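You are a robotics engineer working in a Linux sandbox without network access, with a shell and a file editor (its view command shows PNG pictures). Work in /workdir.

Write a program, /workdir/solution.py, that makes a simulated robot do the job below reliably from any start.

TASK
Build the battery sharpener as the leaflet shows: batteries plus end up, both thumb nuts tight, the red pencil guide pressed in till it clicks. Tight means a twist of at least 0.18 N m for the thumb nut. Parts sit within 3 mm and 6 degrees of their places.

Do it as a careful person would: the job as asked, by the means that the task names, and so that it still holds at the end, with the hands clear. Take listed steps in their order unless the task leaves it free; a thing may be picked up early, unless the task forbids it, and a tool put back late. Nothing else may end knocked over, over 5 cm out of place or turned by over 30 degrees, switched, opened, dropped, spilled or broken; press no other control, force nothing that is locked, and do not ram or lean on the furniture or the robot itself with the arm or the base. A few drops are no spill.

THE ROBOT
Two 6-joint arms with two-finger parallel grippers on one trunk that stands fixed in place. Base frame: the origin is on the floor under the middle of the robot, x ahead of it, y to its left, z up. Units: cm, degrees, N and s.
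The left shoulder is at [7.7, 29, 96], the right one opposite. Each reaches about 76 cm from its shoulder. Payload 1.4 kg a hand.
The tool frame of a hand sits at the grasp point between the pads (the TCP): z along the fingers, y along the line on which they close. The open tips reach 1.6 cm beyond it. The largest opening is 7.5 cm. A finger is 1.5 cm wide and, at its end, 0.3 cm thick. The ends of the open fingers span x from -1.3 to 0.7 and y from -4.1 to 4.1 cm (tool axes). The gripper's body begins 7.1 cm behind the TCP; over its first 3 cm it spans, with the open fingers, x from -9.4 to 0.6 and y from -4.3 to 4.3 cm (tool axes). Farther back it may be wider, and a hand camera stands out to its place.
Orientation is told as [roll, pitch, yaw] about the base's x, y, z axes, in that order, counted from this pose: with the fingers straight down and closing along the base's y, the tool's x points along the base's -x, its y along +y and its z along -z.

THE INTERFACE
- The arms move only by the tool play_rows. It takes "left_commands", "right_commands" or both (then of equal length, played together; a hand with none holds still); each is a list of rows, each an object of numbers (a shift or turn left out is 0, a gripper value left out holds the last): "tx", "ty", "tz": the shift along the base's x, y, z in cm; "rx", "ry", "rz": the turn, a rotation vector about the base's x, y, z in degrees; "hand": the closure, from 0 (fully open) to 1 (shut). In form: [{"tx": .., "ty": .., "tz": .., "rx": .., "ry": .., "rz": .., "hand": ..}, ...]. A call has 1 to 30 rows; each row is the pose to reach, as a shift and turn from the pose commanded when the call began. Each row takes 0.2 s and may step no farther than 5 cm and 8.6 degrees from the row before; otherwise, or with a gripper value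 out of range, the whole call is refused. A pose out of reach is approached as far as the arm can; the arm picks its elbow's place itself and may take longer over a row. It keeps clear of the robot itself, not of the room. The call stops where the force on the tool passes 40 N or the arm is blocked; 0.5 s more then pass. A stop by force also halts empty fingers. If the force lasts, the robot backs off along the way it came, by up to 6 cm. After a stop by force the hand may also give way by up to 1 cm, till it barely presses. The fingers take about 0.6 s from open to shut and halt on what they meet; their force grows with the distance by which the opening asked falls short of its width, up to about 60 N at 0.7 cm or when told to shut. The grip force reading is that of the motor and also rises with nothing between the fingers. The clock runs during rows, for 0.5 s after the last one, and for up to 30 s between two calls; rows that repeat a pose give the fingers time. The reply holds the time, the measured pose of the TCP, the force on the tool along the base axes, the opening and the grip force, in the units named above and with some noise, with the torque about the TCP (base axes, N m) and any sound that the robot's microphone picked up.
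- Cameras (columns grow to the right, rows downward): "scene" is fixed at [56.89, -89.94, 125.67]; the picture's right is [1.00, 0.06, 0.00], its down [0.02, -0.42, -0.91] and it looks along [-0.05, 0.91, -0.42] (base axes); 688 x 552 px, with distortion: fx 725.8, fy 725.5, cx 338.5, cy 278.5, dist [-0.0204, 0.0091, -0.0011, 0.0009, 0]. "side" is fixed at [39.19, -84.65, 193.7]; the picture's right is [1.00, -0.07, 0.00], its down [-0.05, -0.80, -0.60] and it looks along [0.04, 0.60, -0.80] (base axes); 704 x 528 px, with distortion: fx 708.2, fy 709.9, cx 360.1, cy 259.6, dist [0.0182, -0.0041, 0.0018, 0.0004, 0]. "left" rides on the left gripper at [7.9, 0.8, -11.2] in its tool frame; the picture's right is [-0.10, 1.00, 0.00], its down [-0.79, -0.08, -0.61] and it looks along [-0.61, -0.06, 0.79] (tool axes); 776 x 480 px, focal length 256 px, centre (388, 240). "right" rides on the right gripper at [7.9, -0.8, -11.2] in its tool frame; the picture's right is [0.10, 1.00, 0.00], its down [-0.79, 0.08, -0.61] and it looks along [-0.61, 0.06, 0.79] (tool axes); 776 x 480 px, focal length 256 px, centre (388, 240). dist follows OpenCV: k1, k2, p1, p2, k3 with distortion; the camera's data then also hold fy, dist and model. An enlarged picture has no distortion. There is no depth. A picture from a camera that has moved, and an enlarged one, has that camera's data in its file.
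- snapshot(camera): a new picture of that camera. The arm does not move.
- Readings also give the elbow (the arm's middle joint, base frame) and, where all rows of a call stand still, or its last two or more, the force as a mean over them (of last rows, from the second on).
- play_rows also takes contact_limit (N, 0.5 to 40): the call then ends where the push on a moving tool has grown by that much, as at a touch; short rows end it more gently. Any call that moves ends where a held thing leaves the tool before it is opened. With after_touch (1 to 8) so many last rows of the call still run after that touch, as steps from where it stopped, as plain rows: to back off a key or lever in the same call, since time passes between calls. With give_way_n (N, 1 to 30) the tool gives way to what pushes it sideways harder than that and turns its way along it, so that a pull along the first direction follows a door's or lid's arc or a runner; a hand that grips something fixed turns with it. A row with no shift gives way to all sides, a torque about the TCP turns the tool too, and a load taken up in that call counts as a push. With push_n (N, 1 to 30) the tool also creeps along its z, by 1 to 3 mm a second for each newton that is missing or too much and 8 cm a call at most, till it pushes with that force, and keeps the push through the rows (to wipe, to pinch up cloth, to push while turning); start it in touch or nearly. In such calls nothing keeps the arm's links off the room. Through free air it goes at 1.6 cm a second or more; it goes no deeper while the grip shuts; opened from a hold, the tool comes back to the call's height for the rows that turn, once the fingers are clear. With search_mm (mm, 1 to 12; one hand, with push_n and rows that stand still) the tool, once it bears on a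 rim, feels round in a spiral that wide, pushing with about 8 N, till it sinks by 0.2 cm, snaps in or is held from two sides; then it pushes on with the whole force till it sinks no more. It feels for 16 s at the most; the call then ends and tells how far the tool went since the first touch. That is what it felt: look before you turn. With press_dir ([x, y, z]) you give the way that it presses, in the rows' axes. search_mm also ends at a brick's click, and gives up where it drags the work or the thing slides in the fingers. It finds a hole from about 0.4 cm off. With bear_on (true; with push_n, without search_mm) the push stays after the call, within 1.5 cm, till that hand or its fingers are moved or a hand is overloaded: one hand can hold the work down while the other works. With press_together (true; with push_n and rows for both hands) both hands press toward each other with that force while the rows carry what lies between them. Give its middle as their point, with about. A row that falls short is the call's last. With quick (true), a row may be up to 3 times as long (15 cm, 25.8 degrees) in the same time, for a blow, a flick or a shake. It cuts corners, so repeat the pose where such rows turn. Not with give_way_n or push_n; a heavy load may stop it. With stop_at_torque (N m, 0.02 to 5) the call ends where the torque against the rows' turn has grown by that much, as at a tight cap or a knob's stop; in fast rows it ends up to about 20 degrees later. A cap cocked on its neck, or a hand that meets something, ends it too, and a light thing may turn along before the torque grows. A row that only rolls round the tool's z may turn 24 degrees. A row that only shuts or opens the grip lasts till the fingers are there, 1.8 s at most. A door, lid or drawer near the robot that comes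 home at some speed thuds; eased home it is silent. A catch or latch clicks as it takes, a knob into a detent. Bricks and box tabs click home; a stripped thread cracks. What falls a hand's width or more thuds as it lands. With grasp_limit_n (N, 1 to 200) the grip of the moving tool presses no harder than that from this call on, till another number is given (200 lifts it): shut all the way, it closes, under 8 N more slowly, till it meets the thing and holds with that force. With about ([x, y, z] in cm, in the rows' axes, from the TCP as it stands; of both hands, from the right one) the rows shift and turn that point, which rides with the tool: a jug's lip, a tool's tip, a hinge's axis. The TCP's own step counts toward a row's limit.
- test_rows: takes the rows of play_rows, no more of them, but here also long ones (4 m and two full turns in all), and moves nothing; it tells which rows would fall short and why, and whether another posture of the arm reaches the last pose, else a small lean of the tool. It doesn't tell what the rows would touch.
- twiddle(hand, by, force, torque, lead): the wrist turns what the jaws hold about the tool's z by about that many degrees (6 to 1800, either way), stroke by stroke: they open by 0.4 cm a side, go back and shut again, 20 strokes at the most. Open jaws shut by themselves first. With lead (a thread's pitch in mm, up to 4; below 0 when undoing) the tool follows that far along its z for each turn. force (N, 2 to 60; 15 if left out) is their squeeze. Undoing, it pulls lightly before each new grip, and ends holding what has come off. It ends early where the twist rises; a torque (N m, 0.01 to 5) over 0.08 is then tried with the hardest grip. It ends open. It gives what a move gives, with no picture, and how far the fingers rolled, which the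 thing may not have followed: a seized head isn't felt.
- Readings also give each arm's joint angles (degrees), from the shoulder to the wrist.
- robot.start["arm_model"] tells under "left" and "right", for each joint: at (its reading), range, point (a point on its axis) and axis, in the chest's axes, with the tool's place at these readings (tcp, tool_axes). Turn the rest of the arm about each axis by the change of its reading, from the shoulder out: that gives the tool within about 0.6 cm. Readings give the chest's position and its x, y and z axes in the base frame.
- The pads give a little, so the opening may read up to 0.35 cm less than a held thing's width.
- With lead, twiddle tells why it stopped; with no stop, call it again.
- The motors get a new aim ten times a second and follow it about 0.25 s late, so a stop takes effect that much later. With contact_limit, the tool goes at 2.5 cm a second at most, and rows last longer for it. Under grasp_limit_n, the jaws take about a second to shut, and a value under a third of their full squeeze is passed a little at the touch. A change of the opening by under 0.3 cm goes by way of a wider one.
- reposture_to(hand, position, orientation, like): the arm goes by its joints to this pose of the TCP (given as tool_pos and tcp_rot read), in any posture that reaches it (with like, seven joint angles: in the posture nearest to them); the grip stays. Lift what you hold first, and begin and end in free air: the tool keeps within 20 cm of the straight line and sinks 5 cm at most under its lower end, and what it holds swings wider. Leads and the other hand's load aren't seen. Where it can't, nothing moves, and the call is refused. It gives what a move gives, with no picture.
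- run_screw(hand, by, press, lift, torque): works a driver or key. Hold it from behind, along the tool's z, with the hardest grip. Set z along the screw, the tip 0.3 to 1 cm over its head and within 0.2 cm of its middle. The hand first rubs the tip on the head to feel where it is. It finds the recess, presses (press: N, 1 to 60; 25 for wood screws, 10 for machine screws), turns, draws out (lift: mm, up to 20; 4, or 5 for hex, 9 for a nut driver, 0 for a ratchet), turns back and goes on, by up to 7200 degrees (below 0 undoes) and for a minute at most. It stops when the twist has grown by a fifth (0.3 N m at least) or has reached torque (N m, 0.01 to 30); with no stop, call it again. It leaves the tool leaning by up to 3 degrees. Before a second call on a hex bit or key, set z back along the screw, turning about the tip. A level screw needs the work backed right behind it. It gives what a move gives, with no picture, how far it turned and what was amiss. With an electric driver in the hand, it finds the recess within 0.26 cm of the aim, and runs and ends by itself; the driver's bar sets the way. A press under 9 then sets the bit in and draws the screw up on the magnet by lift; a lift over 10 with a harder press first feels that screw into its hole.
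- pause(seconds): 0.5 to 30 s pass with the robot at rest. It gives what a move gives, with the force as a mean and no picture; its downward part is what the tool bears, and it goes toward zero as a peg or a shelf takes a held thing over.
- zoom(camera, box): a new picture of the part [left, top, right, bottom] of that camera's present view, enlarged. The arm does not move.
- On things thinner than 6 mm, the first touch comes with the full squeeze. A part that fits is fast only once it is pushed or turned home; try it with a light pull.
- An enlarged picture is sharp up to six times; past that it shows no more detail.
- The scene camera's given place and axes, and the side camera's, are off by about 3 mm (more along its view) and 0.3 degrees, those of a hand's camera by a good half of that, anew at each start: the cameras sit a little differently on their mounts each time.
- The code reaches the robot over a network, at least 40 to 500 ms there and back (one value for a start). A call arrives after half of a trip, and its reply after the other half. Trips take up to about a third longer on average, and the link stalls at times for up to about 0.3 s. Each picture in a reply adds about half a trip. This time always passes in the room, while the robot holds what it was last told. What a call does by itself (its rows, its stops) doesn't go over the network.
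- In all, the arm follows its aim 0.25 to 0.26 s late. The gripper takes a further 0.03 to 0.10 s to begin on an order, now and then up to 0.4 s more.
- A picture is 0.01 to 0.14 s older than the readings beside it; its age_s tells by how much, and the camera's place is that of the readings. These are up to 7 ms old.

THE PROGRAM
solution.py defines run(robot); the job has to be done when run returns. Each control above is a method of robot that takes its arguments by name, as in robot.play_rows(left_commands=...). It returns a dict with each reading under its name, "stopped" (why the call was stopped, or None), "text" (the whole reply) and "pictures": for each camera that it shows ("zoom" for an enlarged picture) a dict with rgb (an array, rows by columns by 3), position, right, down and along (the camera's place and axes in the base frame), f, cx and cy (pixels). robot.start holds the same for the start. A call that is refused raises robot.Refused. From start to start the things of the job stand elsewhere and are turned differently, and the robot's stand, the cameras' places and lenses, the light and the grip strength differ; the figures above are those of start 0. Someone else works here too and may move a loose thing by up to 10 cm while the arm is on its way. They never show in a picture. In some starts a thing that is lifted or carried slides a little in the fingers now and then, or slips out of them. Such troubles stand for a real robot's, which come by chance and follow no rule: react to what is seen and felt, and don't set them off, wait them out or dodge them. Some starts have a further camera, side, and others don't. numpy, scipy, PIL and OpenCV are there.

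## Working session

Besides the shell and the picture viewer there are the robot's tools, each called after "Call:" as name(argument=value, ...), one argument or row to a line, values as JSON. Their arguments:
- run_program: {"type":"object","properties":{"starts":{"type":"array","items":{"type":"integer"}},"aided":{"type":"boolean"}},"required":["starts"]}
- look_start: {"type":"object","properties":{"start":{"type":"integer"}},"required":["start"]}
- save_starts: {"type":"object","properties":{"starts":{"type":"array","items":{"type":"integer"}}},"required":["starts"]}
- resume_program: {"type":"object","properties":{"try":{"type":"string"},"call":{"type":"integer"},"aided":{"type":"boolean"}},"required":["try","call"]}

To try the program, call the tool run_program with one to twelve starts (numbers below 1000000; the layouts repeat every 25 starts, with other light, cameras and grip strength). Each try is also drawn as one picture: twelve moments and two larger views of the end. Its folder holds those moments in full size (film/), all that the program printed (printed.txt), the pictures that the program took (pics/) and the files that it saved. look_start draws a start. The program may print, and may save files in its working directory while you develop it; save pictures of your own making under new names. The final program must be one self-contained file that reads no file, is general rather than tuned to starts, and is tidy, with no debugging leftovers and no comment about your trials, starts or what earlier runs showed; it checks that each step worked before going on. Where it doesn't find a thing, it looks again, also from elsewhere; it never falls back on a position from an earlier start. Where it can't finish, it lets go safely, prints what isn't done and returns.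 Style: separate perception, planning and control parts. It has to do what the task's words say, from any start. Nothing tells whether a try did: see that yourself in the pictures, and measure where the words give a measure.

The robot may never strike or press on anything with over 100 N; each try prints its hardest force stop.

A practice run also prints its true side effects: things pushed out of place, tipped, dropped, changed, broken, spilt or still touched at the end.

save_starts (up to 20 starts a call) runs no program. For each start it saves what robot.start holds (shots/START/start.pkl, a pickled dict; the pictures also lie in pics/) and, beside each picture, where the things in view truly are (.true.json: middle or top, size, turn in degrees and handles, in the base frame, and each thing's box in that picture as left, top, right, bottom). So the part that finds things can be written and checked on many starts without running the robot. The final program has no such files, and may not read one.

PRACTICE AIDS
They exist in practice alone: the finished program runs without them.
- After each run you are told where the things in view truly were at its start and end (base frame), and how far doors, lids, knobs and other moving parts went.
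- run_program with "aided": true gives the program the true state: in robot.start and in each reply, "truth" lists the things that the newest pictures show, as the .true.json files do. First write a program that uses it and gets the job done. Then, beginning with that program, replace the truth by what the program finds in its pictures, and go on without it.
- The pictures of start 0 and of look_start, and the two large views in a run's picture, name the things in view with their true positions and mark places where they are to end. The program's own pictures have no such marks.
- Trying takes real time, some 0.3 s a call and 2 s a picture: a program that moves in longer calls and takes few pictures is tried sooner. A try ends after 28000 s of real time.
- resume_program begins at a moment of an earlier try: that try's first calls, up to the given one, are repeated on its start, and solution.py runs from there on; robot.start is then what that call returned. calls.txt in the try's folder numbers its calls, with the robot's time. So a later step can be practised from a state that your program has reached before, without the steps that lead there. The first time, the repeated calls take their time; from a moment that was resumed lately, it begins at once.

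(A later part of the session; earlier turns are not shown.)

```bash
cd /workdir; cat src/f_plan.py
```

```text
from e_chain import *
# ======================================================================================
# Planning: clearances, routes, grasps and free spots
# ======================================================================================


@functools.lru_cache(None)
def skin(kind):
    """Points on the edges of a shape's boxes and on the walls of its tubes."""
    points = []
    for solid in SHAPES[kind].solids:
        if isinstance(solid, Box):
            for a, b in itertools.combinations(bounds(solid), 2):
                if np.count_nonzero(a != b) == 1:
                    points.append(np.linspace(a, b, 2 + int(np.linalg.norm(a - b) / 0.5)))
        else:
            angles = np.linspace(0, 2 * np.pi, max(6, int(solid.radius * 14)), endpoint=False)
            for z in np.linspace(solid.z0, solid.z1, 2 + int((solid.z1 - solid.z0) / 0.7)):
                points.append(ring_points(solid.radius, angles, z) + (solid.x, solid.y, 0))
    return np.vstack(points)


class Load:
    """Convex pieces that move with the tool."""

    def __init__(self, pieces):
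        self.pieces = [(piece.faces, piece.corners.min(0), piece.corners.max(0)) for piece in pieces]
        self.corners = np.vstack([piece.corners for piece in pieces])
        self.low, self.high = self.corners.min(0), self.corners.max(0)

    @classmethod
    def of(cls, opening, held=None):
        """The gripper, with a body given in the tool's frame."""
        carried = [hull_of(solid).at(held.pose) for solid in held.shape.solids] if held else []
        return cls(finger_pieces(opening) + PALM + carried)


class Room:
    """Things to keep clear of, on a table of the given height."""

    FAR = 3.0

    def __init__(self, bodies, table=-np.inf):
        self.table = table
        self.points = np.vstack([body.pose(skin(body.kind)) for body in bodies])
        solids = [(body.pose, solid) for body in bodies for solid in body.shape.solids]
        self.axes = np.array([pose.R for pose, _ in solids])
        self.middles = np.array([pose((s.x, s.y, (s.z0 + s.z1) / 2)) for pose, s in solids])
        self.halves = np.array([(*half_sizes(s), (s.z1 - s.z0) / 2) for _, s in solids])
        self.round = np.array([isinstance(s, Tube) for _, s in solids])
        self.spans = np.linalg.norm(self.halves, axis=1)

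    def distances(self, points, within=FAR):
        """From each point to the nearest solid."""
        low, high = points.min(0), points.max(0)
        near = np.linalg.norm(self.middles - np.clip(self.middles, low, high), axis=1) < self.spans + within
        if not near.any():
            return np.full(len(points), within)
        local = np.abs((points - self.middles[near, None]) @ self.axes[near])
        tubes = self.round[near]
        local[tubes, :, 0], local[tubes, :, 1] = np.hypot(local[tubes, :, 0], local[tubes, :, 1]), 0
        out = local - self.halves[near, None]
        gaps = np.linalg.norm(np.maximum(out, 0), axis=2) + np.minimum(out.max(2), 0)
        return np.minimum(gaps.min(0), within)

    def clearance(self, tool, load):
        corners = tool(load.corners)
        least = min(corners[:, 2].min() - self.table, self.distances(corners).min())
        points = (self.points - tool.p) @ tool.R
        points = points[((points > load.low - least) & (points < load.high + least)).all(1)]
        for faces, low, high in load.pieces:
            near = points[((points > low - least) & (points < high + least)).all(1)]
            if len(near):
                least = min(least, (near @ faces[:, :3].T + faces[:, 3]).max(1).min())
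        return least

    def arm_clearance(self, chain, joints):
        elbow, wrist, bend = chain.forward(joints)[1][2:5]
        centres = np.vstack([np.linspace(elbow, wrist, 5)[1:], bend])
        return (np.minimum(self.distances(centres, 9.0), centres[:, 2] - self.table) - (4, 4, 4, 5.5, 5.5)).min()


def stance_of(chain, tool):
    """A tool pose as bearing, reach, height, yaw off the bearing, tilt and roll."""
    yaw, pitch, roll = Rotation.from_matrix(tool.R @ FINGERS_DOWN).as_euler("ZYX", degrees=True)
    out = tool.p - chain.foot
    return np.array([heading(out), np.hypot(*out[:2]), tool.p[2], wrap(yaw - heading(out)), -pitch, roll])


def pose_of(chain, stance):
    bearing, reach, height, yaw, tilt, roll = stance
    axes = Rotation.from_euler("ZYX", [bearing + yaw, -tilt, roll], degrees=True).as_matrix()
    return Pose(np.r_[(chain.foot + reach * direction(bearing))[:2], height], axes @ FINGERS_DOWN)


def stance_gap(a, b):
    """Roughly the farthest that a part of the gripper goes between two stances."""
    d = b - a
    return np.linalg.norm([np.radians(d[0]) * max(a[1], b[1]), d[1], d[2], 0.25 * (d[3] + d[0]), 0.25 * d[4]])


def plan_route(chain, room, load, start, goal):
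    """Stances that lead from start to goal clear of the room, or None."""
    a, b = stance_of(chain, start), stance_of(chain, goal)
    ends = [(s, 0.7 * room.clearance(pose, load) - 0.1, chain.joints_for(pose)[1]) for s, pose in ((a, start), (b, goal))]
    least_margin = min(3.0, ends[0][2] - 0.5, ends[1][2] - 0.5)

    def free(route, widening):
        """Whether the route keeps a gap that widens at this rate away from its two ends."""
        stances = np.vstack([np.linspace(first, last, 2 + int(stance_gap(first, last) / 1.2))
                             for first, last in zip(route, route[1:])])
        for stance in [*stances[-2::-4], *stances]:
            tool = pose_of(chain, stance)
            joints, margin = chain.joints_for(tool)
            need = min(2.0, *[spare + widening * stance_gap(end, stance) for end, spare, _ in ends])
            if margin < least_margin or room.clearance(tool, load) < need or room.arm_clearance(chain, joints) < min(need, 0.5):
                return False
        return True

    def above(stance, height):
        """The stance raised, and drawn in as far as the arm needs."""
        raised = np.r_[stance[:2], max(height, stance[2]), stance[3:]]
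        while raised[1] > 30 and chain.joints_for(pose_of(chain, raised))[1] < least_margin + 1:
            raised[1] -= 0.5
        return raised

    def arch(first, last, widening):
        lowest = max(first[2], last[2])
        arches = ([first, above(first, lowest + rise), above(last, lowest + rise), last] for rise in range(0, 28, 3))
        return next((route for route in itertools.chain([[first, last]], arches) if free(route, widening)), None)

    def climb(path, chance):
        """The path with a further step out of a narrow place."""
        steps = path[-1] + (0, -1, 2, 0, 0, 0) + chance.normal(size=(12, 6)) * (2.5, 2, 1.5, 8, 4, 0)
        steps = sorted(steps, key=lambda s: -room.clearance(pose_of(chain, s), load) - 0.1 * s[2])
        return path + list(itertools.islice((step for step in steps if free([path[-1], step], 0.06)), 1))

    route = arch(a, b, 0.2)
    chance = np.random.default_rng(0)
    for _ in range(0 if route else 4):
        out, back = [a], [b]
        for _ in range(7):
            middle = arch(out[-1], back[-1], 0.08)
            if middle:
                return out[:-1] + middle + back[-2::-1]
            out, back = climb(out, chance), climb(back, chance)
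    return route


@functools.lru_cache(None)
def grasp_on(kind, axis, yaw, tilt):
    """The tool's pose in a part's frame that has the axis in the middle of the pads' touching piece."""
    grip, axes = GRIPS[kind], tool_pose((0, 0, 0), yaw, tilt).R
    height = grip.floor - (FINGERS[0][1].corners @ axes[2]).min()
    pad = PAD @ axes.T
    return Pose(np.r_[axis - pad[pad[:, 2] + height < grip.top, :2].mean(0), height], axes)


def open_width(kind, gap=0.9):
    return min(MOST_OPEN, 2 * (GRIPS[kind].radius + gap))


def approach_height(kind):
    """How far above its grasp the fingertips are clear of the gripped piece."""
    grip = GRIPS[kind]
    tops = [s.z1 for s in SHAPES[kind].solids if np.hypot(s.x - grip.axes[0][0], s.y - grip.axes[0][1]) < 1]
    return max(tops) - grip.floor + 1.5


def strain(chain, room, load, tool, heights, least=0.35):
    """How awkward it is to move the tool through these heights above a pose; infinite where it can't."""
    joints, margin = min((chain.joints_for(tool.lifted(height)) for height in (min(heights), max(heights))), key=lambda j: j[1])
    if margin < 2.5:
        return np.inf
    gap = room.arm_clearance(chain, joints)
    for height in heights:
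        gap = min(gap, room.clearance(tool.lifted(height), load))
        if gap < least:
            return np.inf
    headroom = chain.joints_for(tool.lifted(max(heights) + 5))[1] > 2.5
    return 4 * max(0, 1.0 - gap) ** 2 + (max(0, 14 - margin) / 6) ** 2 + (stance_of(chain, tool)[3] / 70) ** 2 + (not headroom)


class World:
    """What is known of the table: the things on it, and which of them are fitted to the base."""

    def __init__(self):
        self.table = 74.0
        self.table_edges = np.zeros((0, 3))
        self.fixtures = [Body("robot's beam", Pose())]
        self.things = []
        self.fitted = []

    @property
    def base(self):
        return self.loose("base")[0]

    @property
    def frame(self):
        """The big parts by which the sharpener's pose is seen."""
        return self.fitted_as("hood") or [self.base, *self.fitted_as("gear deck")]

    def loose(self, kind):
        return [thing for thing in self.things if thing.kind == kind and thing not in self.fitted]

    def fitted_as(self, kind):
        return [thing for thing in self.fitted if thing.kind == kind]

    def group(self, thing):
        """The thing with all that moves with it."""
        return [thing, *self.fitted] if thing.kind == "base" else [thing]

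    def bodies(self, without=()):
        return [body for body in self.things + self.fixtures if body not in without]

    def room(self, without=()):
        return Room(self.bodies(without), self.table)

    def put(self, thing, pose):
        move = pose @ thing.pose.inverse()
        for body in self.group(thing):
            body.pose = Pose(move(body.pose.p), proper(move.R @ body.pose.R))

    def levelled(self, pose):
        return upright(np.r_[pose.p[:2], self.table], pose.yaw)

    def edge_room(self, points):
        """How far inside the table's edge the outermost of the points lies."""
        return -(points[:, :2] @ self.table_edges[:, :2].T + self.table_edges[:, 2]).max()


TILTS = (-15, -8, 0, 7, 14, 21, 28, 35, 42, 49, 56, 63, 70)
YAWS = range(-180, 180, 10)
RELAY_COST = 3.0  # of setting a thing down and taking it up anew
# A transfer: which hand takes a thing how (in the thing's frame), and where the thing ends.
Transfer = namedtuple("Transfer", "cost hand grasp goal drop")


def seen_share(hand, tool, points, bodies):
    """How many of the points the hand's camera sees past the bodies."""
    view = hand.view_from(tool)
    return np.mean(view.shows(*view.project(points), 15) & ~hidden_from(view.pose.p, points, bodies))


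def grasp_costs(world, hand, thing, pose, step=None):
    """For each (axis, tilt, yaw) of a grasp, what it costs at this pose, with the drop it leaves.

    With a step, the pose is the step's seat; else the thing is taken up or set down there.
    """
    kind, group = thing.kind, world.group(thing)
    room, others = world.room(group), world.bodies(group)
    own = Room([body.at(thing.pose.inverse() @ body.pose) for body in group])
    load = Load.of(open_width(kind, 0.5 if step else 0.9))
    top = max(step.gates[0] + 1.5 if step else 0, approach_height(kind))
    drops = DROPS.get(kind, [0]) if step and step.seat[:2] != POST else [0]
    landmarks = world.frame[0].pose(skin(world.frame[0].kind))
    landmarks = landmarks[landmarks[:, 2] > world.frame[0].pose.p[2] + world.frame[0].shape.solids[0].z1 - 0.1][::5]
    costs = {}
    for axis in GRIPS[kind].axes:
        watched = pose(ring_points(GRIPS[kind].radius, np.arange(6.0), step.gates[-1] if step else 0.5) + (*axis, 0))
        for tilt, yaw in itertools.product(TILTS, YAWS):
            if abs(wrap(pose.yaw + yaw - heading(pose.p - hand.chain.foot))) > 105:
                continue
            grasp = grasp_on(kind, axis, yaw, tilt)
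            tool = pose @ grasp
            if hand.chain.joints_for(tool)[1] < 2.5 or own.clearance(grasp, load) < 0.12:
                continue
            drop = next((d for d in drops[:-1] if room.clearance(tool.lifted(d), load) > 0.45), drops[-1])
            cost = strain(hand.chain, room, load, tool, np.linspace(drop, top, 2 + int(top / 2.5))) + drop
            if cost == np.inf:
                continue
            cost += 3 * (1 - seen_share(hand, tool, watched, others))
            cost += (WEIGHTS.get(kind, 0) * (direction(yaw)[:2] @ axis) / 12) ** 2  # its weight would swivel it in the grip
            if step:
                high = step.gates[0] + 0.5
                cost += 60 * max(0, 0.15 - seen_share(hand, tool.lifted(high), landmarks, [thing.at(pose.lifted(high))]))
            costs[axis, tilt, yaw] = cost, drop
    return costs


def best_transfer(hand, thing, picks, places, goal, fussy):
    """The cheapest pairing of a pick and a place; a round thing may be turned between them."""
    best = Transfer(np.inf, hand, None, None, 0)
    for (axis, tilt, yaw), (pick_cost, _) in picks.items():
        for place_yaw in [yaw] if thing.kind in TURNED_PARTS else YAWS:
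            place_cost, drop = places.get((axis, tilt, place_yaw), (np.inf, 0))
            cost = pick_cost + place_cost + ((tilt - 10) / (15 if fussy else 40)) ** 2
            if cost < best.cost:
                best = Transfer(cost, hand, grasp_on(thing.kind, axis, yaw, tilt), goal @ upright((0, 0, 0), place_yaw - yaw), drop)
    return best


def free_spots(world, thing, yaws, cost_of):
    """Upright poses of the thing with room round them, the cheapest first and no two alike."""
    room = world.room(world.group(thing))
    outline_points = skin(thing.kind)
    outline_points = outline_points[outline_points[:, 2] < 4.0]
    outline_points = outline_points[::1 + len(outline_points) // 120]
    poses = [upright((x, y, world.table), yaw) for x in np.arange(25, 62, 1.5) for y in np.arange(-42, 43, 1.5) for yaw in yaws]
    taken = []
    for pose in sorted(poses, key=cost_of):
        if any(np.linalg.norm(pose.p - other.p) < 5 and abs(wrap(pose.yaw - other.yaw)) < 15 for other in taken):
            continue
        points = pose(outline_points)
        if world.edge_room(points) > 4 and room.distances(points).min() > 2.0:
            taken.append(pose)
            yield pose


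def plan_fitting(world, hands, thing, step):
    """The transfer onto the step's seat or, where that is awkward, the transfer to a spot from which it is easy."""
    seat = world.base.pose @ Pose(step.seat)
    picks = {hand: grasp_costs(world, hand, thing, thing.pose) for hand in hands}
    places = {hand: grasp_costs(world, hand, thing, seat, step) for hand in hands}
    best = min((best_transfer(hand, thing, picks[hand], places[hand], seat, True) for hand in hands), key=lambda t: t.cost)
    fitter = min(hands, key=lambda hand: min([cost + ((key[1] - 10) / 15) ** 2 for key, (cost, _) in places[hand].items()],
                                             default=np.inf) + 0.02 * np.linalg.norm(hand.chain.foot - thing.pose.p))
    ideal = best_transfer(fitter, thing, dict.fromkeys(places[fitter], (0, 0)), places[fitter], seat, True)
    if best.cost < ideal.cost + RELAY_COST:
        return best, True

    def handiness(pose):
        reach = np.linalg.norm((pose((*GRIPS[thing.kind].axes[0], 0)) - fitter.chain.foot)[:2])
        return abs(reach - 41) + 0.3 * np.linalg.norm(pose.p - thing.pose.p) + 0.05 * abs(wrap(pose.yaw - seat.yaw))

    yaws = seat.yaw + np.array([0, 25, -25, 50, -50]) if thing.kind in TURNED_PARTS else [0]
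    best_cost, direct = best.cost, True
    for spot in itertools.islice(free_spots(world, thing, yaws, handiness), 8):
        there = {hand: grasp_costs(world, hand, thing, spot) for hand in hands}
        first = min((best_transfer(hand, thing, picks[hand], there[hand], spot, False) for hand in hands), key=lambda t: t.cost)
        second = min(best_transfer(hand, thing, there[hand], places[hand], seat, True).cost for hand in hands)
        if 0.3 * first.cost + second + RELAY_COST - 1 < best_cost:
            best, best_cost, direct = first, 0.3 * first.cost + second + RELAY_COST - 1, False
            if second < ideal.cost + 1 and first.cost < 5:
                break
    return best, direct


def base_awkwardness(hands, pose):
    """How badly the base stands for the two arms."""
    reaches = [np.linalg.norm(pose((*xy, 0))[:2] - hand.chain.foot[:2]) for hand in hands for xy in (DRIVE_PIN, *RODS)]
    return np.sum(np.maximum(0, np.array(reaches) - 48) ** 2) / 30 + (wrap(pose.yaw + 90) / 20) ** 2


def plan_base_move(world, hands, gain):
    """A transfer of the base to a place that is handier by this much, or None."""
    base = world.base
    now = base_awkwardness(hands, base.pose)
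    picks = {}

    def cost_of(pose):
        brink = max(0, 9 - world.edge_room(pose(bounds(base.shape.solids[0]))))
        return base_awkwardness(hands, pose) + 0.05 * np.linalg.norm(pose.p - base.pose.p) + 0.1 * brink ** 2

    for spot in itertools.islice(free_spots(world, base, np.arange(-120, -55, 10), cost_of), 5 if now > gain else 0):
        if cost_of(spot) > now - gain:
            break
        picks = picks or {hand: grasp_costs(world, hand, base, base.pose) for hand in hands}
        best = min((best_transfer(hand, base, picks[hand], grasp_costs(world, hand, base, spot), spot, False) for hand in hands),
                   key=lambda t: t.cost)
        if best.cost < 12:
            return best
    return None


def unseen_share(world, hand, tool, thing):
    points = skin(thing.kind)
    return 1 - seen_share(hand, tool, thing.pose(points[::1 + len(points) // 40]), world.bodies(world.group(thing)))


def plan_vantage(world, hand, thing, tool):
    """The tool's pose nearest to this one from which the hand's camera sees a thing well."""
    room, load, ahead = world.room(), Load.of(hand.opening), direction(yaw_and_tilt(tool)[0])
    poses = [tool.shifted(ahead * far + UP * high) for far in (0, 3, 6, 9) for high in (0, 3, 6)]
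    poses = [tool] + [pose for pose in poses[1:] if strain(hand.chain, room, load, pose, [0], 1.0) < np.inf]
    return min(poses, key=lambda pose: max(0.3, unseen_share(world, hand, pose, thing)) + 0.02 * np.linalg.norm(pose.p - tool.p))


def plan_views(world, hand, count, heights, taken):
    """Tool poses at these heights over the table that show many things, in postures unlike each other and those taken."""
    chain, room, load = hand.chain, world.room(), Load.of(hand.opening)
    things = [thing for thing in world.things if thing.kind != "leaflet"]
    marks, worth = np.array([t.pose(UP) for t in things]), np.array([3 if t.kind in TURNED_PARTS else 1 for t in things])
    middle, postures = heading(world.base.pose.p - chain.foot), {}
    for stance in np.random.default_rng(0).uniform((middle - 60, 24, world.table + heights[0], -55, -10, 0),
                                                   (middle + 60, 60, world.table + heights[1], 55, 40, 0), (700, 6)):
        tool = pose_of(chain, stance)
        joints, margin = chain.joints_for(tool)
        if margin < 10 or tool.p[0] < 24 or tool.p[1] / chain.foot[1] < -0.3 or np.linalg.norm((marks - tool.p)[:, :2], axis=1).min() > 14:
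            continue
        view = hand.view_from(tool)
        shown = view.shows(*view.project(marks), 45) & (np.linalg.norm(marks - view.pose.p, axis=1) < heights[1] + 25)
        screens = [piece.at(tool, 0.5).faces for piece in finger_pieces(hand.opening) + PALM[:2]]
        if worth @ shown >= 5 and worth @ (shown & ~hidden_from(view.pose.p, marks, [], screens)) >= 5:
            if room.clearance(tool.lifted(-1), load) >= Room.FAR and room.arm_clearance(chain, joints) > 2:
                postures[tool] = joints * (1, 1, 1, 1, 1, 0.3)
    taken, chosen = [chain.joints_for(tool)[0] * (1, 1, 1, 1, 1, 0.3) for tool in taken], []
    for _ in range(min(count, len(postures))):
        chosen.append(max(postures, key=lambda tool: np.linalg.norm(taken - postures[tool], axis=1).min()))
        taken.append(postures[chosen[-1]])
    return sorted(chosen, key=lambda tool: -tool.p[1] / chain.foot[1])


def plan_rocking(world, hand, thing, pivot, most):
    """By how many degrees, up to most, the hand can rock both ways about the upright line through the pivot."""
    room, load = world.room([thing]), Load.of(hand.opening)
    for degrees in np.linspace(0, most, 7)[1:]:
        for sign in (1, -1):
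            tool = hand.pose.moved(np.radians([0, 0, 0, 0, 0, sign * degrees]), pivot)
            if strain(hand.chain, room, load, tool, [0, -0.5], 0.15) == np.inf:
                return degrees - most / 6
    return most


def plan_strokes(world, hand, nut):
    """The tilt, and the first and last yaw, of the longest clockwise stroke on a nut."""
    room, load = world.room([nut]), Load.of(open_width(nut.kind))
    yaws = round(heading(nut.pose.p - hand.chain.foot)) + np.arange(80, -81, -10)
    strokes = []
    for tilt in TILTS[2:]:
        tools = [upright(nut.pose.p) @ grasp_on(nut.kind, (0, 0), yaw, tilt) for yaw in yaws]
        free = [hand.chain.joints_for(tool)[1] > 7 and room.clearance(tool, load) > 0.4
                and room.clearance(tool.lifted(0.6), load) > 0.8 for tool in tools]
        runs = [[yaw for yaw, _ in run] for clear, run in itertools.groupby(zip(yaws, free), lambda pair: pair[1]) if clear]
        strokes += [(tilt, run[0], run[-1]) for run in runs]
    return max(strokes, key=lambda stroke: stroke[1] - stroke[2] - 1.5 * abs(stroke[0] - 7), default=(0, 0, 0))
```

```bash
cd /workdir; cat src/g_hand.py
```

```text
from f_plan import *
# ======================================================================================
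# Control: one hand with its camera
# ======================================================================================


class Setback(Exception):
    """A move didn't work out; the step is planned anew."""


class Hand:
    """Poses given to and told by a hand are true ones; read and aim are in the robot's own reckoning."""

    def __init__(self, robot, side):
        self.robot, self.side, self.chain = robot, side, Chain(robot.start, side)
        self.note(robot.start)
        self.aim, self.closure, self.held, self.hang = self.read, 0.0, None, 0.0
        self.lens = robot.start["pictures"][side]
        self.mount = self.told_mount = self.read.inverse() @ camera_pose(self.lens)

    def note(self, reply):
        side = self.side
        turned = Rotation.from_euler("xyz", reply[f"{side}_tcp_rot"], degrees=True).as_matrix()
        self.read = Pose(reply[f"{side}_tool_pos"], turned @ FINGERS_DOWN)
        self.force = np.array(reply.get(f"{side}_mean force", reply[f"{side}_ft_force"]))
        self.torque, self.opening = np.array(reply[f"{side}_torque"]), reply[f"{side}_grip_width"]
        self.stopped, self.heard = reply.get("stopped"), str(reply.get("heard") or "")

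    @property
    def pose(self):
        return self.chain.true_pose(self.read)

    @property
    def aimed(self):
        return self.chain.true_pose(self.aim)

    @property
    def pressing(self):
        """How far the hand is kept above where it would hang free; a cm is some 10 N."""
        return max(0.0, self.pose.p[2] - self.aimed.p[2] - self.hang)

    def play(self, poses, closures=None, **options):
        """Goes through the poses, a row for each; tells whether it got to the end."""
        readings = [self.chain.reading_for(pose) for pose in poses]
        closures = [self.closure] * len(poses) if closures is None else closures
        for first in range(0, len(readings), 30):
            rows = []
            for reading, closure in zip(readings[first:first + 30], closures[first:]):
                twist = self.aim.twist_to(reading)
                rows.append(dict(zip(("tx", "ty", "tz", "rx", "ry", "rz", "hand"),
                                     map(float, (*twist[:3], *np.degrees(twist[3:]), closure)))))
            self.note(self.robot.play_rows(**{f"{self.side}_commands": rows}, **options))
            self.closure = rows[-1]["hand"]
            self.aim = self.aim_after([self.aim, *readings[first:first + 30]])
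            trace(self, poses[first + len(rows) - 1], len(rows), options)  # dev
            if self.stopped:
                return False
        return True

    def aim_after(self, readings):
        """The pose that stays commanded after a call that was to pass through these readings."""
        if not self.stopped:
            return readings[-1]
        if "line" not in self.stopped:
            return self.read
        passed = [a.moved(a.twist_to(b) * share) for a, b in zip(readings, readings[1:]) for share in np.linspace(0, 1, 9)]
        return min(passed, key=lambda pose: np.linalg.norm(pose.twist_to(self.read) * (1, 1, 1, 5, 5, 5)))

    def line(self, start, goal, step):
        twist = start.twist_to(goal)
        count = 1 + int(max(np.linalg.norm(twist[:3]) / step, np.degrees(np.linalg.norm(twist[3:])) / min(6, 4 * step)))
        return [start.moved(twist * (i + 1) / count) for i in range(count)]

    def move(self, goal, step=1.5, rest=0, **options):
        return self.play(self.line(self.aimed, goal, step) + [goal] * rest, **options)

    def settle(self, goal):
        """Comes to the goal in a dwindling spiral, which leaves friction and play evenly spread."""
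        spiral = [goal.shifted(radius * direction(120 * i)) for i, radius in enumerate(np.linspace(0.35, 0.04, 9))]
        self.play(self.line(self.aimed, spiral[0], 1.0) + spiral[1:] + [goal] * 2)
        self.hang = self.pose.p[2] - self.aimed.p[2]

    def swing(self, pivot, degrees, sink=0.0, step=7.0, **options):
        """Turns the tool about the upright line through the pivot."""
        twist = np.r_[0, 0, -sink, 0, 0, np.radians(degrees)]
        arc = [self.aimed.moved(twist * share, pivot) for share in np.linspace(0, 1, 2 + int(abs(degrees) / step))[1:]]
        return self.play(arc + arc[-1:] * 2, **options)

    def reach(self, goal, **options):
        """Moves slowly to the goal, and makes up for the way that it falls short."""
        if self.move(goal, step=0.5, rest=1, **options) and np.linalg.norm(goal.p - self.pose.p) > 0.12:
            self.move(self.aimed.shifted(0.8 * (goal.p - self.pose.p)), rest=1, **options)

    def sink(self, start, depth, rows, sway=0.17, rock=0.0, pivot=None, lead=(), **options):
        """Goes down from start, swaying in ever new directions and rocking by so many degrees about the pivot."""
        poses = list(lead)
        for row in range(1, rows + 1):
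            fade = min(1, (rows - row) / 3)
            shift = sway * fade * np.sin(1.2 * row) * direction(23 * row) - UP * depth * min(1, row / (rows - 3))
            poses.append(start.moved(np.r_[shift, UP * np.radians(rock) * fade * np.sin(0.7 * row)], pivot))
        return self.play(poses, **options)

    def follow(self, route):
        poses = []
        for first, last in zip(route, route[1:]):
            gap = stance_gap(first, last)
            if gap > 0.01:
                count = 1 + int(max(gap / 2.2, (abs(last - first)[[0, 3, 4, 5]]).sum() / 7))
                poses += [pose_of(self.chain, stance) for stance in np.linspace(first, last, count + 1)[1:]]
                poses.append(poses[-1])
        return self.play(poses)

    def open(self, width):
        self.held = None
        return self.play([self.aimed] * 2, [1 - width / MOST_OPEN] * 2)

    def shut(self, force):
        return self.play([self.aimed] * 3, [1.0] * 3, grasp_limit_n=force)

    def view_from(self, tool):
        """The camera's geometry with the tool at this pose."""
        return View.of(self.lens, tool @ self.mount)

    def screens(self):
        return [piece.at(self.pose, 0.08).faces for piece in finger_pieces(self.opening) + PALM[:2]]

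    def look(self, points=None):
        """A picture, enlarged round the points if any are given."""
        if points is None:
            picture = self.robot.snapshot(camera=self.side)["pictures"][self.side]
        else:
            box = zoom_box(self.view_from(self.pose), points)
            picture = self.robot.zoom(camera=self.side, box=box)["pictures"]["zoom"]
        self.read = camera_pose(picture) @ self.told_mount.inverse()
        return View.of(picture, self.pose @ self.mount, self.screens())

    def find_mount(self):
        """Measures how the camera sits on the gripper; tells whether the fingers were plain to see."""
        view = self.look(self.pose(list(itertools.product((-2.5, 1), (-5, 5), (-1, 2.2)))))
        mount, quality = fit_mount(View(view.rgb, view.focal, view.centre, self.told_mount), self.opening)
        log("mount", self.side, quality, self.told_mount.twist_to(mount) * [1, 1, 1, 57, 57, 57])  # dev
        if quality > 0.7:
            self.mount = mount
        return quality > 0.7


def zoom_box(view, points):
    """The part of a view, of its own proportions, that holds the points."""
    pixels = np.clip(view.project(points)[0], 0, view.size)
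    low, high = pixels.min(0), pixels.max(0)
    size = view.size * np.clip(1.08 * ((high - low) / view.size).max(), 1 / 6, 1)
    corner = np.clip((low + high - size) / 2, 0, view.size - size)
    return [int(value) for value in (*corner, *(corner + size))]
```

```bash
cd /workdir; cat src/h_job.py
```

```text
from g_hand import *
# ======================================================================================
# Control: taking parts up and fitting them
# ======================================================================================

STANDING = (1.0, 1.0, 0.4, 0.008, 0.008, 0.1)  # how far a thing on the table may seem off its known pose
GRIPPED = (0.25, 0.12, 0.25, 0.012, 0.06, 0.02)  # and a held one, in the tool's axes
SEATED = (0.06, 0.06, 0.15, 0.012, 0.012, 0.01)  # and a fitted one, on the base
FIRST_SEEN = (0.5, 0.5, 0.4, 0.02, 0.02, 0.03)  # and the base, to a hand that has just come
ANCHORED = (0.3, 0.3, 0.3, 0.004, 0.004, 0.02)  # and to one that has seen it from there before
GOOD_SIGHT = 0.42
GENTLE = 20  # N; joint friction alone reads up to about 15
# Twists on a nut as read (N m); they include about 0.05 of joint friction.
SNUG, TIGHT_SURE, TIGHT_AIM = 0.13, 0.28, 0.33
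THREAD_DEGREES = 3600


def alignment(part, target, turned):
    """The move that brings a part onto the target; a round part keeps its own turn."""
    if turned:
        return target @ part.inverse()
    return Pose().moved(np.r_[target.p - part.p, np.cross(part.R[:, 2], target.R[:, 2])], part.p)


class Builder:
    def __init__(self, robot):
        self.robot, self.world = robot, World()
        self.hands = [Hand(robot, side) for side in ("left", "right")]
        self.anchor = None

    # ---- moving about

    def travel(self, hand, goal, thing=None):
        """Takes the hand, with the thing that it holds, to the goal."""
        room = self.world.room(self.world.group(thing) if thing else ())
        route = plan_route(hand.chain, room, Load.of(hand.opening, hand.held), hand.aimed, goal)
        if route is None:
            raise Setback("no clear way")
        if not hand.follow(route):
            raise Setback(f"stopped on the way: {hand.stopped}")
        if not thing and np.linalg.norm(hand.aim.twist_to(hand.read) * (1, 1, 1, 20, 20, 20)) > 0.5:
            hand.aim = hand.read
            hand.move(goal)

    def park(self, hand):
        goal = tool_pose((29, 1.3 * hand.chain.foot[1], self.world.table + 31), -0.5 * hand.chain.foot[1], 20)
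        if np.linalg.norm(hand.pose.p - goal.p) > 2:
            self.travel(hand, goal)

    def make_way_for(self, hand):
        for other in self.hands:
            if other is not hand:
                self.park(other)

    # ---- looking closely

    def check_standing(self, hand, thing, radius):
        """The pose in which the hand's camera sees a thing that stands on the table."""
        view = hand.look(np.vstack([thing.corners + shift for shift in radius * np.r_[np.eye(3)[:2], -np.eye(3)[:2]]]))
        seen = sight([view], [thing], self.world.bodies([thing]), STANDING, radius)
        log("standing", thing.kind, "q", seen.quality, seen.count, "shift", seen.pose.p - thing.pose.p, "lean", seen.pose.lean, show("stand " + thing.kind, view, [thing.at(seen.pose)], self.world.bodies([thing])))  # dev
        if seen.quality < GOOD_SIGHT:
            raise Setback(f"the {thing.kind} isn't where it was")
        self.world.put(thing, self.world.levelled(seen.pose) if thing.kind != "motor" else upright(np.r_[seen.pose.p[:2], thing.pose.p[2]]))
        return seen.pose

    def check_held(self, hand, thing, view, radius=0.0):
        """Measures how the thing lies in the hand."""
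        body = hand.held.at(hand.pose @ hand.held.pose)
        others = self.world.bodies(self.world.group(thing))
        seen = sight([view], [body], others, information_of(GRIPPED, hand.pose.R), radius)
        held = hand.pose.inverse() @ seen.pose
        log("held", thing.kind, "q", seen.quality, seen.count, "change", hand.held.pose.twist_to(held) * [1, 1, 1, 57, 57, 57], "pinch", held((*GRIPS[thing.kind].axes[0], 1.5)), show("held " + thing.kind, view, [body.at(seen.pose)], others))  # dev
        if seen.quality < GOOD_SIGHT - 0.1:
            raise Setback(f"the {thing.kind} isn't in the hand")
        hand.held = body.at(held)
        return seen.pose

    def held_corners(self, hand):
        return hand.pose(hand.held.corners)

    # ---- taking up and setting down

    def pick(self, plan, thing):
        hand, kind = plan.hand, thing.kind
        grasp = thing.pose @ plan.grasp
        self.make_way_for(hand)
        hand.open(open_width(kind))
        over = grasp.lifted(approach_height(kind))
        self.travel(hand, plan_vantage(self.world, hand, thing, over))
        was, pose = thing.pose, self.check_standing(hand, thing, 1.2)
        grasp = alignment(was, pose, kind in TURNED_PARTS) @ grasp
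        self.travel(hand, grasp.lifted(approach_height(kind)))
        hand.reach(grasp, contact_limit=GENTLE)
        if unseen_share(self.world, hand, grasp, thing) < 0.4:
            was, pose = pose, self.check_standing(hand, thing, 0.3)
            grasp = alignment(was, pose, kind in TURNED_PARTS) @ grasp
            hand.move(hand.aimed.shifted(grasp.p - hand.pose.p), rest=1, contact_limit=GENTLE)
        hand.shut(GRIPS[kind].force)
        if abs(hand.opening + 0.15 - 2 * GRIPS[kind].radius) > 0.4:
            hand.open(open_width(kind))
            hand.move(grasp.lifted(approach_height(kind)))
            raise Setback(f"the grip on the {kind} missed")
        hand.held = Body(kind, hand.pose.inverse() @ pose)
        hand.move(grasp.lifted(3.0 if kind == "motor" else 1.5), step=0.5, rest=1)
        if unseen_share(self.world, hand, grasp, thing) < 0.4:
            self.check_held(hand, thing, hand.look(self.held_corners(hand)), 0.5)

    def carried_to(self, hand, plan, height):
        """The tool's pose with the held thing upright, this high over the plan's goal."""
        tool = (plan.goal @ plan.grasp).lifted(height)
        return alignment(tool @ hand.held.pose, plan.goal.lifted(height), hand.held.kind in TURNED_PARTS) @ tool

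    def let_go(self, hand, thing, rise):
        hand.open(open_width(thing.kind, 0.5))
        hand.move(hand.aimed.lifted(rise), step=0.8)

    def set_down(self, plan, thing):
        hand = plan.hand
        self.travel(hand, self.carried_to(hand, plan, 1.5), thing)
        part = self.check_held(hand, thing, hand.look(self.held_corners(hand)), 0.5)
        hand.move(alignment(part, plan.goal.lifted(0.7), thing.kind in TURNED_PARTS) @ hand.aimed)
        hand.move(hand.aimed.lifted(-0.9 - max(0, hand.aimed.p[2] - hand.pose.p[2])), step=0.25, rest=1, contact_limit=GENTLE)
        self.world.put(thing, self.world.levelled(hand.pose @ hand.held.pose))
        self.let_go(hand, thing, approach_height(thing.kind))
        self.check_standing(hand, thing, 0.8)

    # ---- fitting

    def check_seat(self, hand, thing, step):
        """Where the held thing and its seat are, as one picture of each shows them."""
        world = self.world
        base, held = world.base, hand.held.at(hand.pose @ hand.held.pose)
        world.put(base, self.anchor or base.pose)
        frame = world.frame
        wide = hand.look(np.vstack([frame[0].corners, held.corners]))
        close = hand.look(np.vstack([held.corners, base.pose(np.add(step.seat, UP * (step.gates[0] - 1.5)))]))
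        part = self.check_held(hand, thing, close, 0.5)
        others = [*world.bodies([*frame, thing]), held.at(part)]
        seen = sight([wide, close], frame, others, ANCHORED if self.anchor else FIRST_SEEN, 0.8)
        log("frame q", seen.quality, seen.count, "shift", frame[0].pose.twist_to(seen.pose) * [1, 1, 1, 57, 57, 57], show("seat", wide, [b.at(seen.pose @ frame[0].pose.inverse() @ b.pose) for b in frame], others))  # dev
        if seen.quality < GOOD_SIGHT - 0.1:
            raise Setback("the base isn't where it was")
        world.put(base, seen.pose @ frame[0].pose.inverse() @ base.pose)
        seat = base.pose @ Pose(step.seat)
        for mate in world.fitted_as(step.mate):
            rest = [*world.bodies([mate, thing]), held.at(part)]
            guide = sight([close, wide], [mate], rest, SEATED) if mate not in frame[:1] else seen
            if guide.quality > GOOD_SIGHT:
                entry = seat(UP * step.gates[0])
                shift = (guide.pose @ (base.pose @ Pose(STEP_OF[mate.kind].seat, base.pose.R.T @ mate.pose.R)).inverse())(entry) - entry
                seat = seat.shifted(shift * (1, 1, 0))
                log("mate q", guide.quality, guide.count, "shift", shift, show("mate", close, [mate.at(guide.pose)], rest))  # dev
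        off = seat.inverse() @ part  # dev
        log("OFF", off.p, "lean", off.lean, "yaw", off.yaw)  # dev
        return part, seat

    def line_up(self, hand, thing, step, height):
        """Brings the held thing over its seat; tells how high over it the thing then is."""
        turned = thing.kind in TURNED_PARTS
        probes = np.array([(x - step.seat[0], y, thing.height - 1.6) for x, y in RODS] if turned else [(0, 0, 0)])
        for gain in (1.0, 0.7, 0.5, 0.5, 0.0):
            part, seat = self.check_seat(hand, thing, step)
            off = seat.inverse() @ part
            miss = np.linalg.norm((off(probes) - probes)[:, :2], axis=1).max()
            if not gain or (miss < 0.1 and abs(off.p[2] - height) < 0.25 and off.lean < 1.0):
                return off.p[2]
            better = alignment(part, seat @ Pose(UP * height), turned) @ hand.aimed
            hand.settle(hand.aimed.moved(hand.aimed.twist_to(better) * (gain if miss < 0.3 else 1.0)))

    def feel_round(self, hand, thing):
        """Dabs the held thing down at spots and turns round the present one; tells whether it sank in."""
        pivot, level = (hand.pose @ hand.held.pose)((*GRIPS[thing.kind].axes[0], 0)), hand.pose.p[2]
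        start = hand.aimed.lifted(hand.pressing)
        turning = 0.5 if thing.kind in TURNED_PARTS else plan_rocking(self.world, hand, thing, pivot, 15)
        for dab in range(1, 13):
            twist = np.r_[0.08 * np.sqrt(dab - 1) * direction(137.5 * dab) - 0.3 * UP, UP * np.radians(turning) * np.sin(dab)]
            spot, free = start.moved(twist, pivot), hand.aimed.lifted(start.p[2] + 0.35 - hand.aimed.p[2])
            hand.sink(spot, 0.3, 16, (0.17, 0.45)[dab % 2], 2.0, pivot, [free, *hand.line(free, spot.lifted(0.6), 1.0), spot.lifted(0.3)],
                      contact_limit=GENTLE)
            if hand.pose.p[2] < level - 0.25:
                log("DAB", dab)  # dev
                return True
        return False

    def height_over_seat(self, hand, thing, step):
        part, seat = self.check_seat(hand, thing, step)
        return (seat.inverse() @ part).p[2]

    def work_down(self, hand, thing, step, height, target, pace):
        """Lowers the held thing from this height over its seat to the target, feeling round where it bears on something.

        Tells how high the thing then is.
        """
        for _ in range(4):
            if height < target + 0.3:
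                break
            depth = height - target + 0.1 - hand.pressing
            hand.sink(hand.aimed, depth, int(np.clip(6 + depth / pace, 10, 30)), contact_limit=GENTLE)
            height = self.height_over_seat(hand, thing, step)
            if height > target + 0.3 and (hand.stopped or hand.pressing > 0.15):
                log("STUCK", 1, height)  # dev
                sank = self.feel_round(hand, thing)
                height = self.height_over_seat(hand, thing, step)
                if not sank:
                    break
        return height

    def pass_gates(self, plan, thing, step):
        """Lines the held thing up and takes it down to where it is let go; tells how far short of that it stays."""
        hand = plan.hand
        self.anchor = None
        height = self.line_up(hand, thing, step, step.gates[0] + 0.4)
        self.anchor = self.world.base.pose
        for gate in step.gates:
            if height > gate + 1.2:
                height = self.work_down(hand, thing, step, height, gate + 0.5, 0.3)
                if thing.kind == "hood" and height < gate + 0.8:
                    height = self.line_up(hand, thing, step, gate + 0.4)
            target = max(gate - 0.7, plan.drop)
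            height = self.work_down(hand, thing, step, height, target, 0.08)
            if height > target + 0.3:
                return height - plan.drop
        height = self.work_down(hand, thing, step, height, plan.drop, 0.25)
        return self.bed_down(hand, thing, step) if thing.kind == "hood" and height < 0.6 else height - plan.drop

    def bed_down(self, hand, thing, step):
        """Presses the hood past the shoulders of the rods; tells 0 once it lies flush on the base."""
        pivot = (hand.pose @ hand.held.pose)((*GRIPS[thing.kind].axes[0], 0))
        for sway in (0.25, 0.45, 0.6):
            hand.sink(hand.aimed, 0.8 - hand.pressing, 30, sway, 1.0, pivot)
            hand.move(hand.aimed.lifted(hand.pressing - 0.2))
            height = self.height_over_seat(hand, thing, step)
            log("BED", height)  # dev
            if height < 0.13:
                return 0.0
        return max(height, 0.3)

    def lead_in(self, plan, thing, step):
        hand = plan.hand
        self.travel(hand, self.carried_to(hand, plan, step.gates[0] + 1.5), thing)
        hand.settle((self.carried_to(hand, plan, step.gates[0] + 0.9) @ hand.pose.inverse()) @ hand.aimed)
        for _ in range(3):
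            short = self.pass_gates(plan, thing, step)
            if short < 0.3:
                return
            log("STUCK", 9, short)  # dev
            rise = step.gates[0] + 0.7 - plan.drop - short + hand.pressing
            hand.sink(hand.aimed, -rise, int(np.clip(4 * rise, 8, 30)), contact_limit=GENTLE)
            hand.settle(hand.aimed)
        raise Setback(f"the {thing.kind} doesn't go in")

    def insert(self, plan, thing, step):
        hand, world = plan.hand, self.world
        self.lead_in(plan, thing, step)
        part = hand.pose @ hand.held.pose
        thing.pose = alignment(part, world.base.pose @ Pose(step.seat), False) @ part
        world.fitted.append(thing)
        if thing.kind == "thumb nut":
            thing.pose = thing.pose.lifted(plan.drop)
            hand.swing(thing.pose.p, -np.clip(wrap(yaw_and_tilt(hand.aimed)[0] - plan_strokes(world, hand, thing)[2]), 0, 60))
        self.let_go(hand, thing, max(approach_height(thing.kind), step.gates[0] + 1 - plan.drop - GRIPS[thing.kind].floor))
        if thing.kind == "thumb nut":
            self.screw_down(hand, thing)
        if thing.kind == "pencil guide":
            self.press_home(hand, thing)
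        view = hand.look(thing.corners)  # dev
        seen = sight([view], [thing], world.bodies([thing]), (0.2, 0.2, 0.3, 0.02, 0.02, 0.03), 0.3)  # dev
        log("AFTER", thing.kind, seen.quality, seen.count, seen.pose.p - thing.pose.p, show("after", view, [thing.at(seen.pose)], world.bodies([thing])))  # dev
        world.put(world.base, world.levelled(world.base.pose))

    def centre_on(self, hand, thing, grasp):
        """Looks at a fitted round thing, and brings the tool to this pose relative to it."""
        view = hand.look(thing.corners)
        seen = sight([view], [thing], self.world.bodies([thing]), (0.3, 0.3, 0.3, 0.01, 0.01, 0.1), 0.6)
        log("centre", seen.quality, seen.pose.p - thing.pose.p, show("centre", view, [thing.at(seen.pose)]))  # dev
        if seen.quality < GOOD_SIGHT:
            raise Setback(f"the {thing.kind} isn't where it was")
        thing.pose = upright(seen.pose.p, seen.pose.yaw)
        hand.move((upright(seen.pose.p) @ grasp @ hand.pose.inverse()) @ hand.aimed, step=0.4, rest=1, contact_limit=GENTLE)

    def take_nut(self, hand, nut):
        """Brings the open hand over a nut on its rod; tells the grasp at which a stroke begins and the stroke's degrees."""
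        tilt, first, last = plan_strokes(self.world, hand, nut)
        log("strokes", tilt, first, last)  # dev
        if first - last < 30:
            raise Setback("no room to turn the nut")
        grasp = grasp_on(nut.kind, (0, 0), first, tilt)
        hand.open(open_width(nut.kind))
        self.travel(hand, (upright(nut.pose.p) @ grasp).lifted(2.5))
        self.centre_on(hand, nut, grasp.lifted(1.0))
        return grasp, first - last

    def twist_nut(self, hand, nut, degrees):
        """Turns the gripped nut in small steps while bearing down, so that the base stays; tells the twist (N m) that it took."""
        hand.move(hand.aimed.lifted(-1.2), step=0.3, rest=1)
        twists = [0.0, 0.0]
        while degrees > 0 and min(twists[-2:]) < TIGHT_AIM:
            step = 5 if twists[-1] > TIGHT_AIM - 0.1 else 10
            hand.swing(nut.pose.p, -step, step=2.0)
            twists.append(hand.torque[2])
            degrees -= step
        log("TWIST", np.array(twists[2:]))  # dev
        hand.move(hand.pose)
        return np.mean(twists[-3:])

    def screw_down(self, hand, nut):
        """Runs a nut down its thread stroke by stroke, and tightens it."""
        grasp, stroke = self.take_nut(hand, nut)
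        snug, tries = False, 3
        for _ in range(int(THREAD_DEGREES / stroke)):
            self.centre_on(hand, nut, grasp)
            hand.shut(60 if snug else GRIPS[nut.kind].force)
            if snug:
                twist, tries = self.twist_nut(hand, nut, min(stroke, 90)), tries - 1
                if twist > TIGHT_SURE:
                    return self.let_go(hand, nut, 3)
                snug = twist > SNUG
            else:
                snug = not hand.swing(nut.pose.p, -stroke, sink=0.04, stop_at_torque=0.15) or hand.torque[2] > SNUG
            hand.open(open_width(nut.kind))
            hand.swing(nut.pose.p, wrap(yaw_and_tilt(grasp)[0] - yaw_and_tilt(hand.aimed)[0]))
            if not tries and snug:
                break
        raise Setback("the nut doesn't get tight")

    def press_home(self, hand, thing):
        """Presses on a thing with the shut fingertips till it clicks, and then firmly."""
        hand.open(0.0)
        tips = tool_pose((0, 0, 0), *yaw_and_tilt(hand.pose))
        tips = tips.shifted(UP * thing.height - tips((0, 0, 1.65)))
        self.centre_on(hand, thing, tips.lifted(1.0))
        self.centre_on(hand, thing, tips.lifted(0.3))
        hand.hang, clicked = hand.pose.p[2] - hand.aimed.p[2], False
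        for _ in range(9):
            free = hand.move(hand.aimed.lifted(-0.5), step=0.2, rest=2)
            clicked = clicked or "snap" in hand.heard or "click" in hand.heard
            if not free or hand.pressing > (1.4 if clicked else 3.0):
                break
        hand.move(hand.pose.lifted(3))
        log("CLICK", clicked)  # dev
        return clicked

    def do_step(self, step):
        world = self.world
        move = plan_base_move(world, self.hands, 3)
        if move:
            log("== base to", move.goal.p, move.goal.yaw, move.hand.side, move.cost, yaw_and_tilt(world.base.pose @ move.grasp))  # dev
            self.pick(move, world.base)
            self.set_down(move, world.base)
        thing = world.loose(step.kind)[0]
        while True:
            plan, direct = plan_fitting(world, self.hands, thing, step)
            log("==", step.kind, "direct" if direct else plan.goal.p, plan.hand.side, plan.cost, np.round(yaw_and_tilt(thing.pose @ plan.grasp)), np.round(yaw_and_tilt(plan.goal @ plan.grasp)), plan.drop)  # dev
            self.pick(plan, thing)
            if direct:
                return self.insert(plan, thing, step)
            self.set_down(plan, thing)
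```

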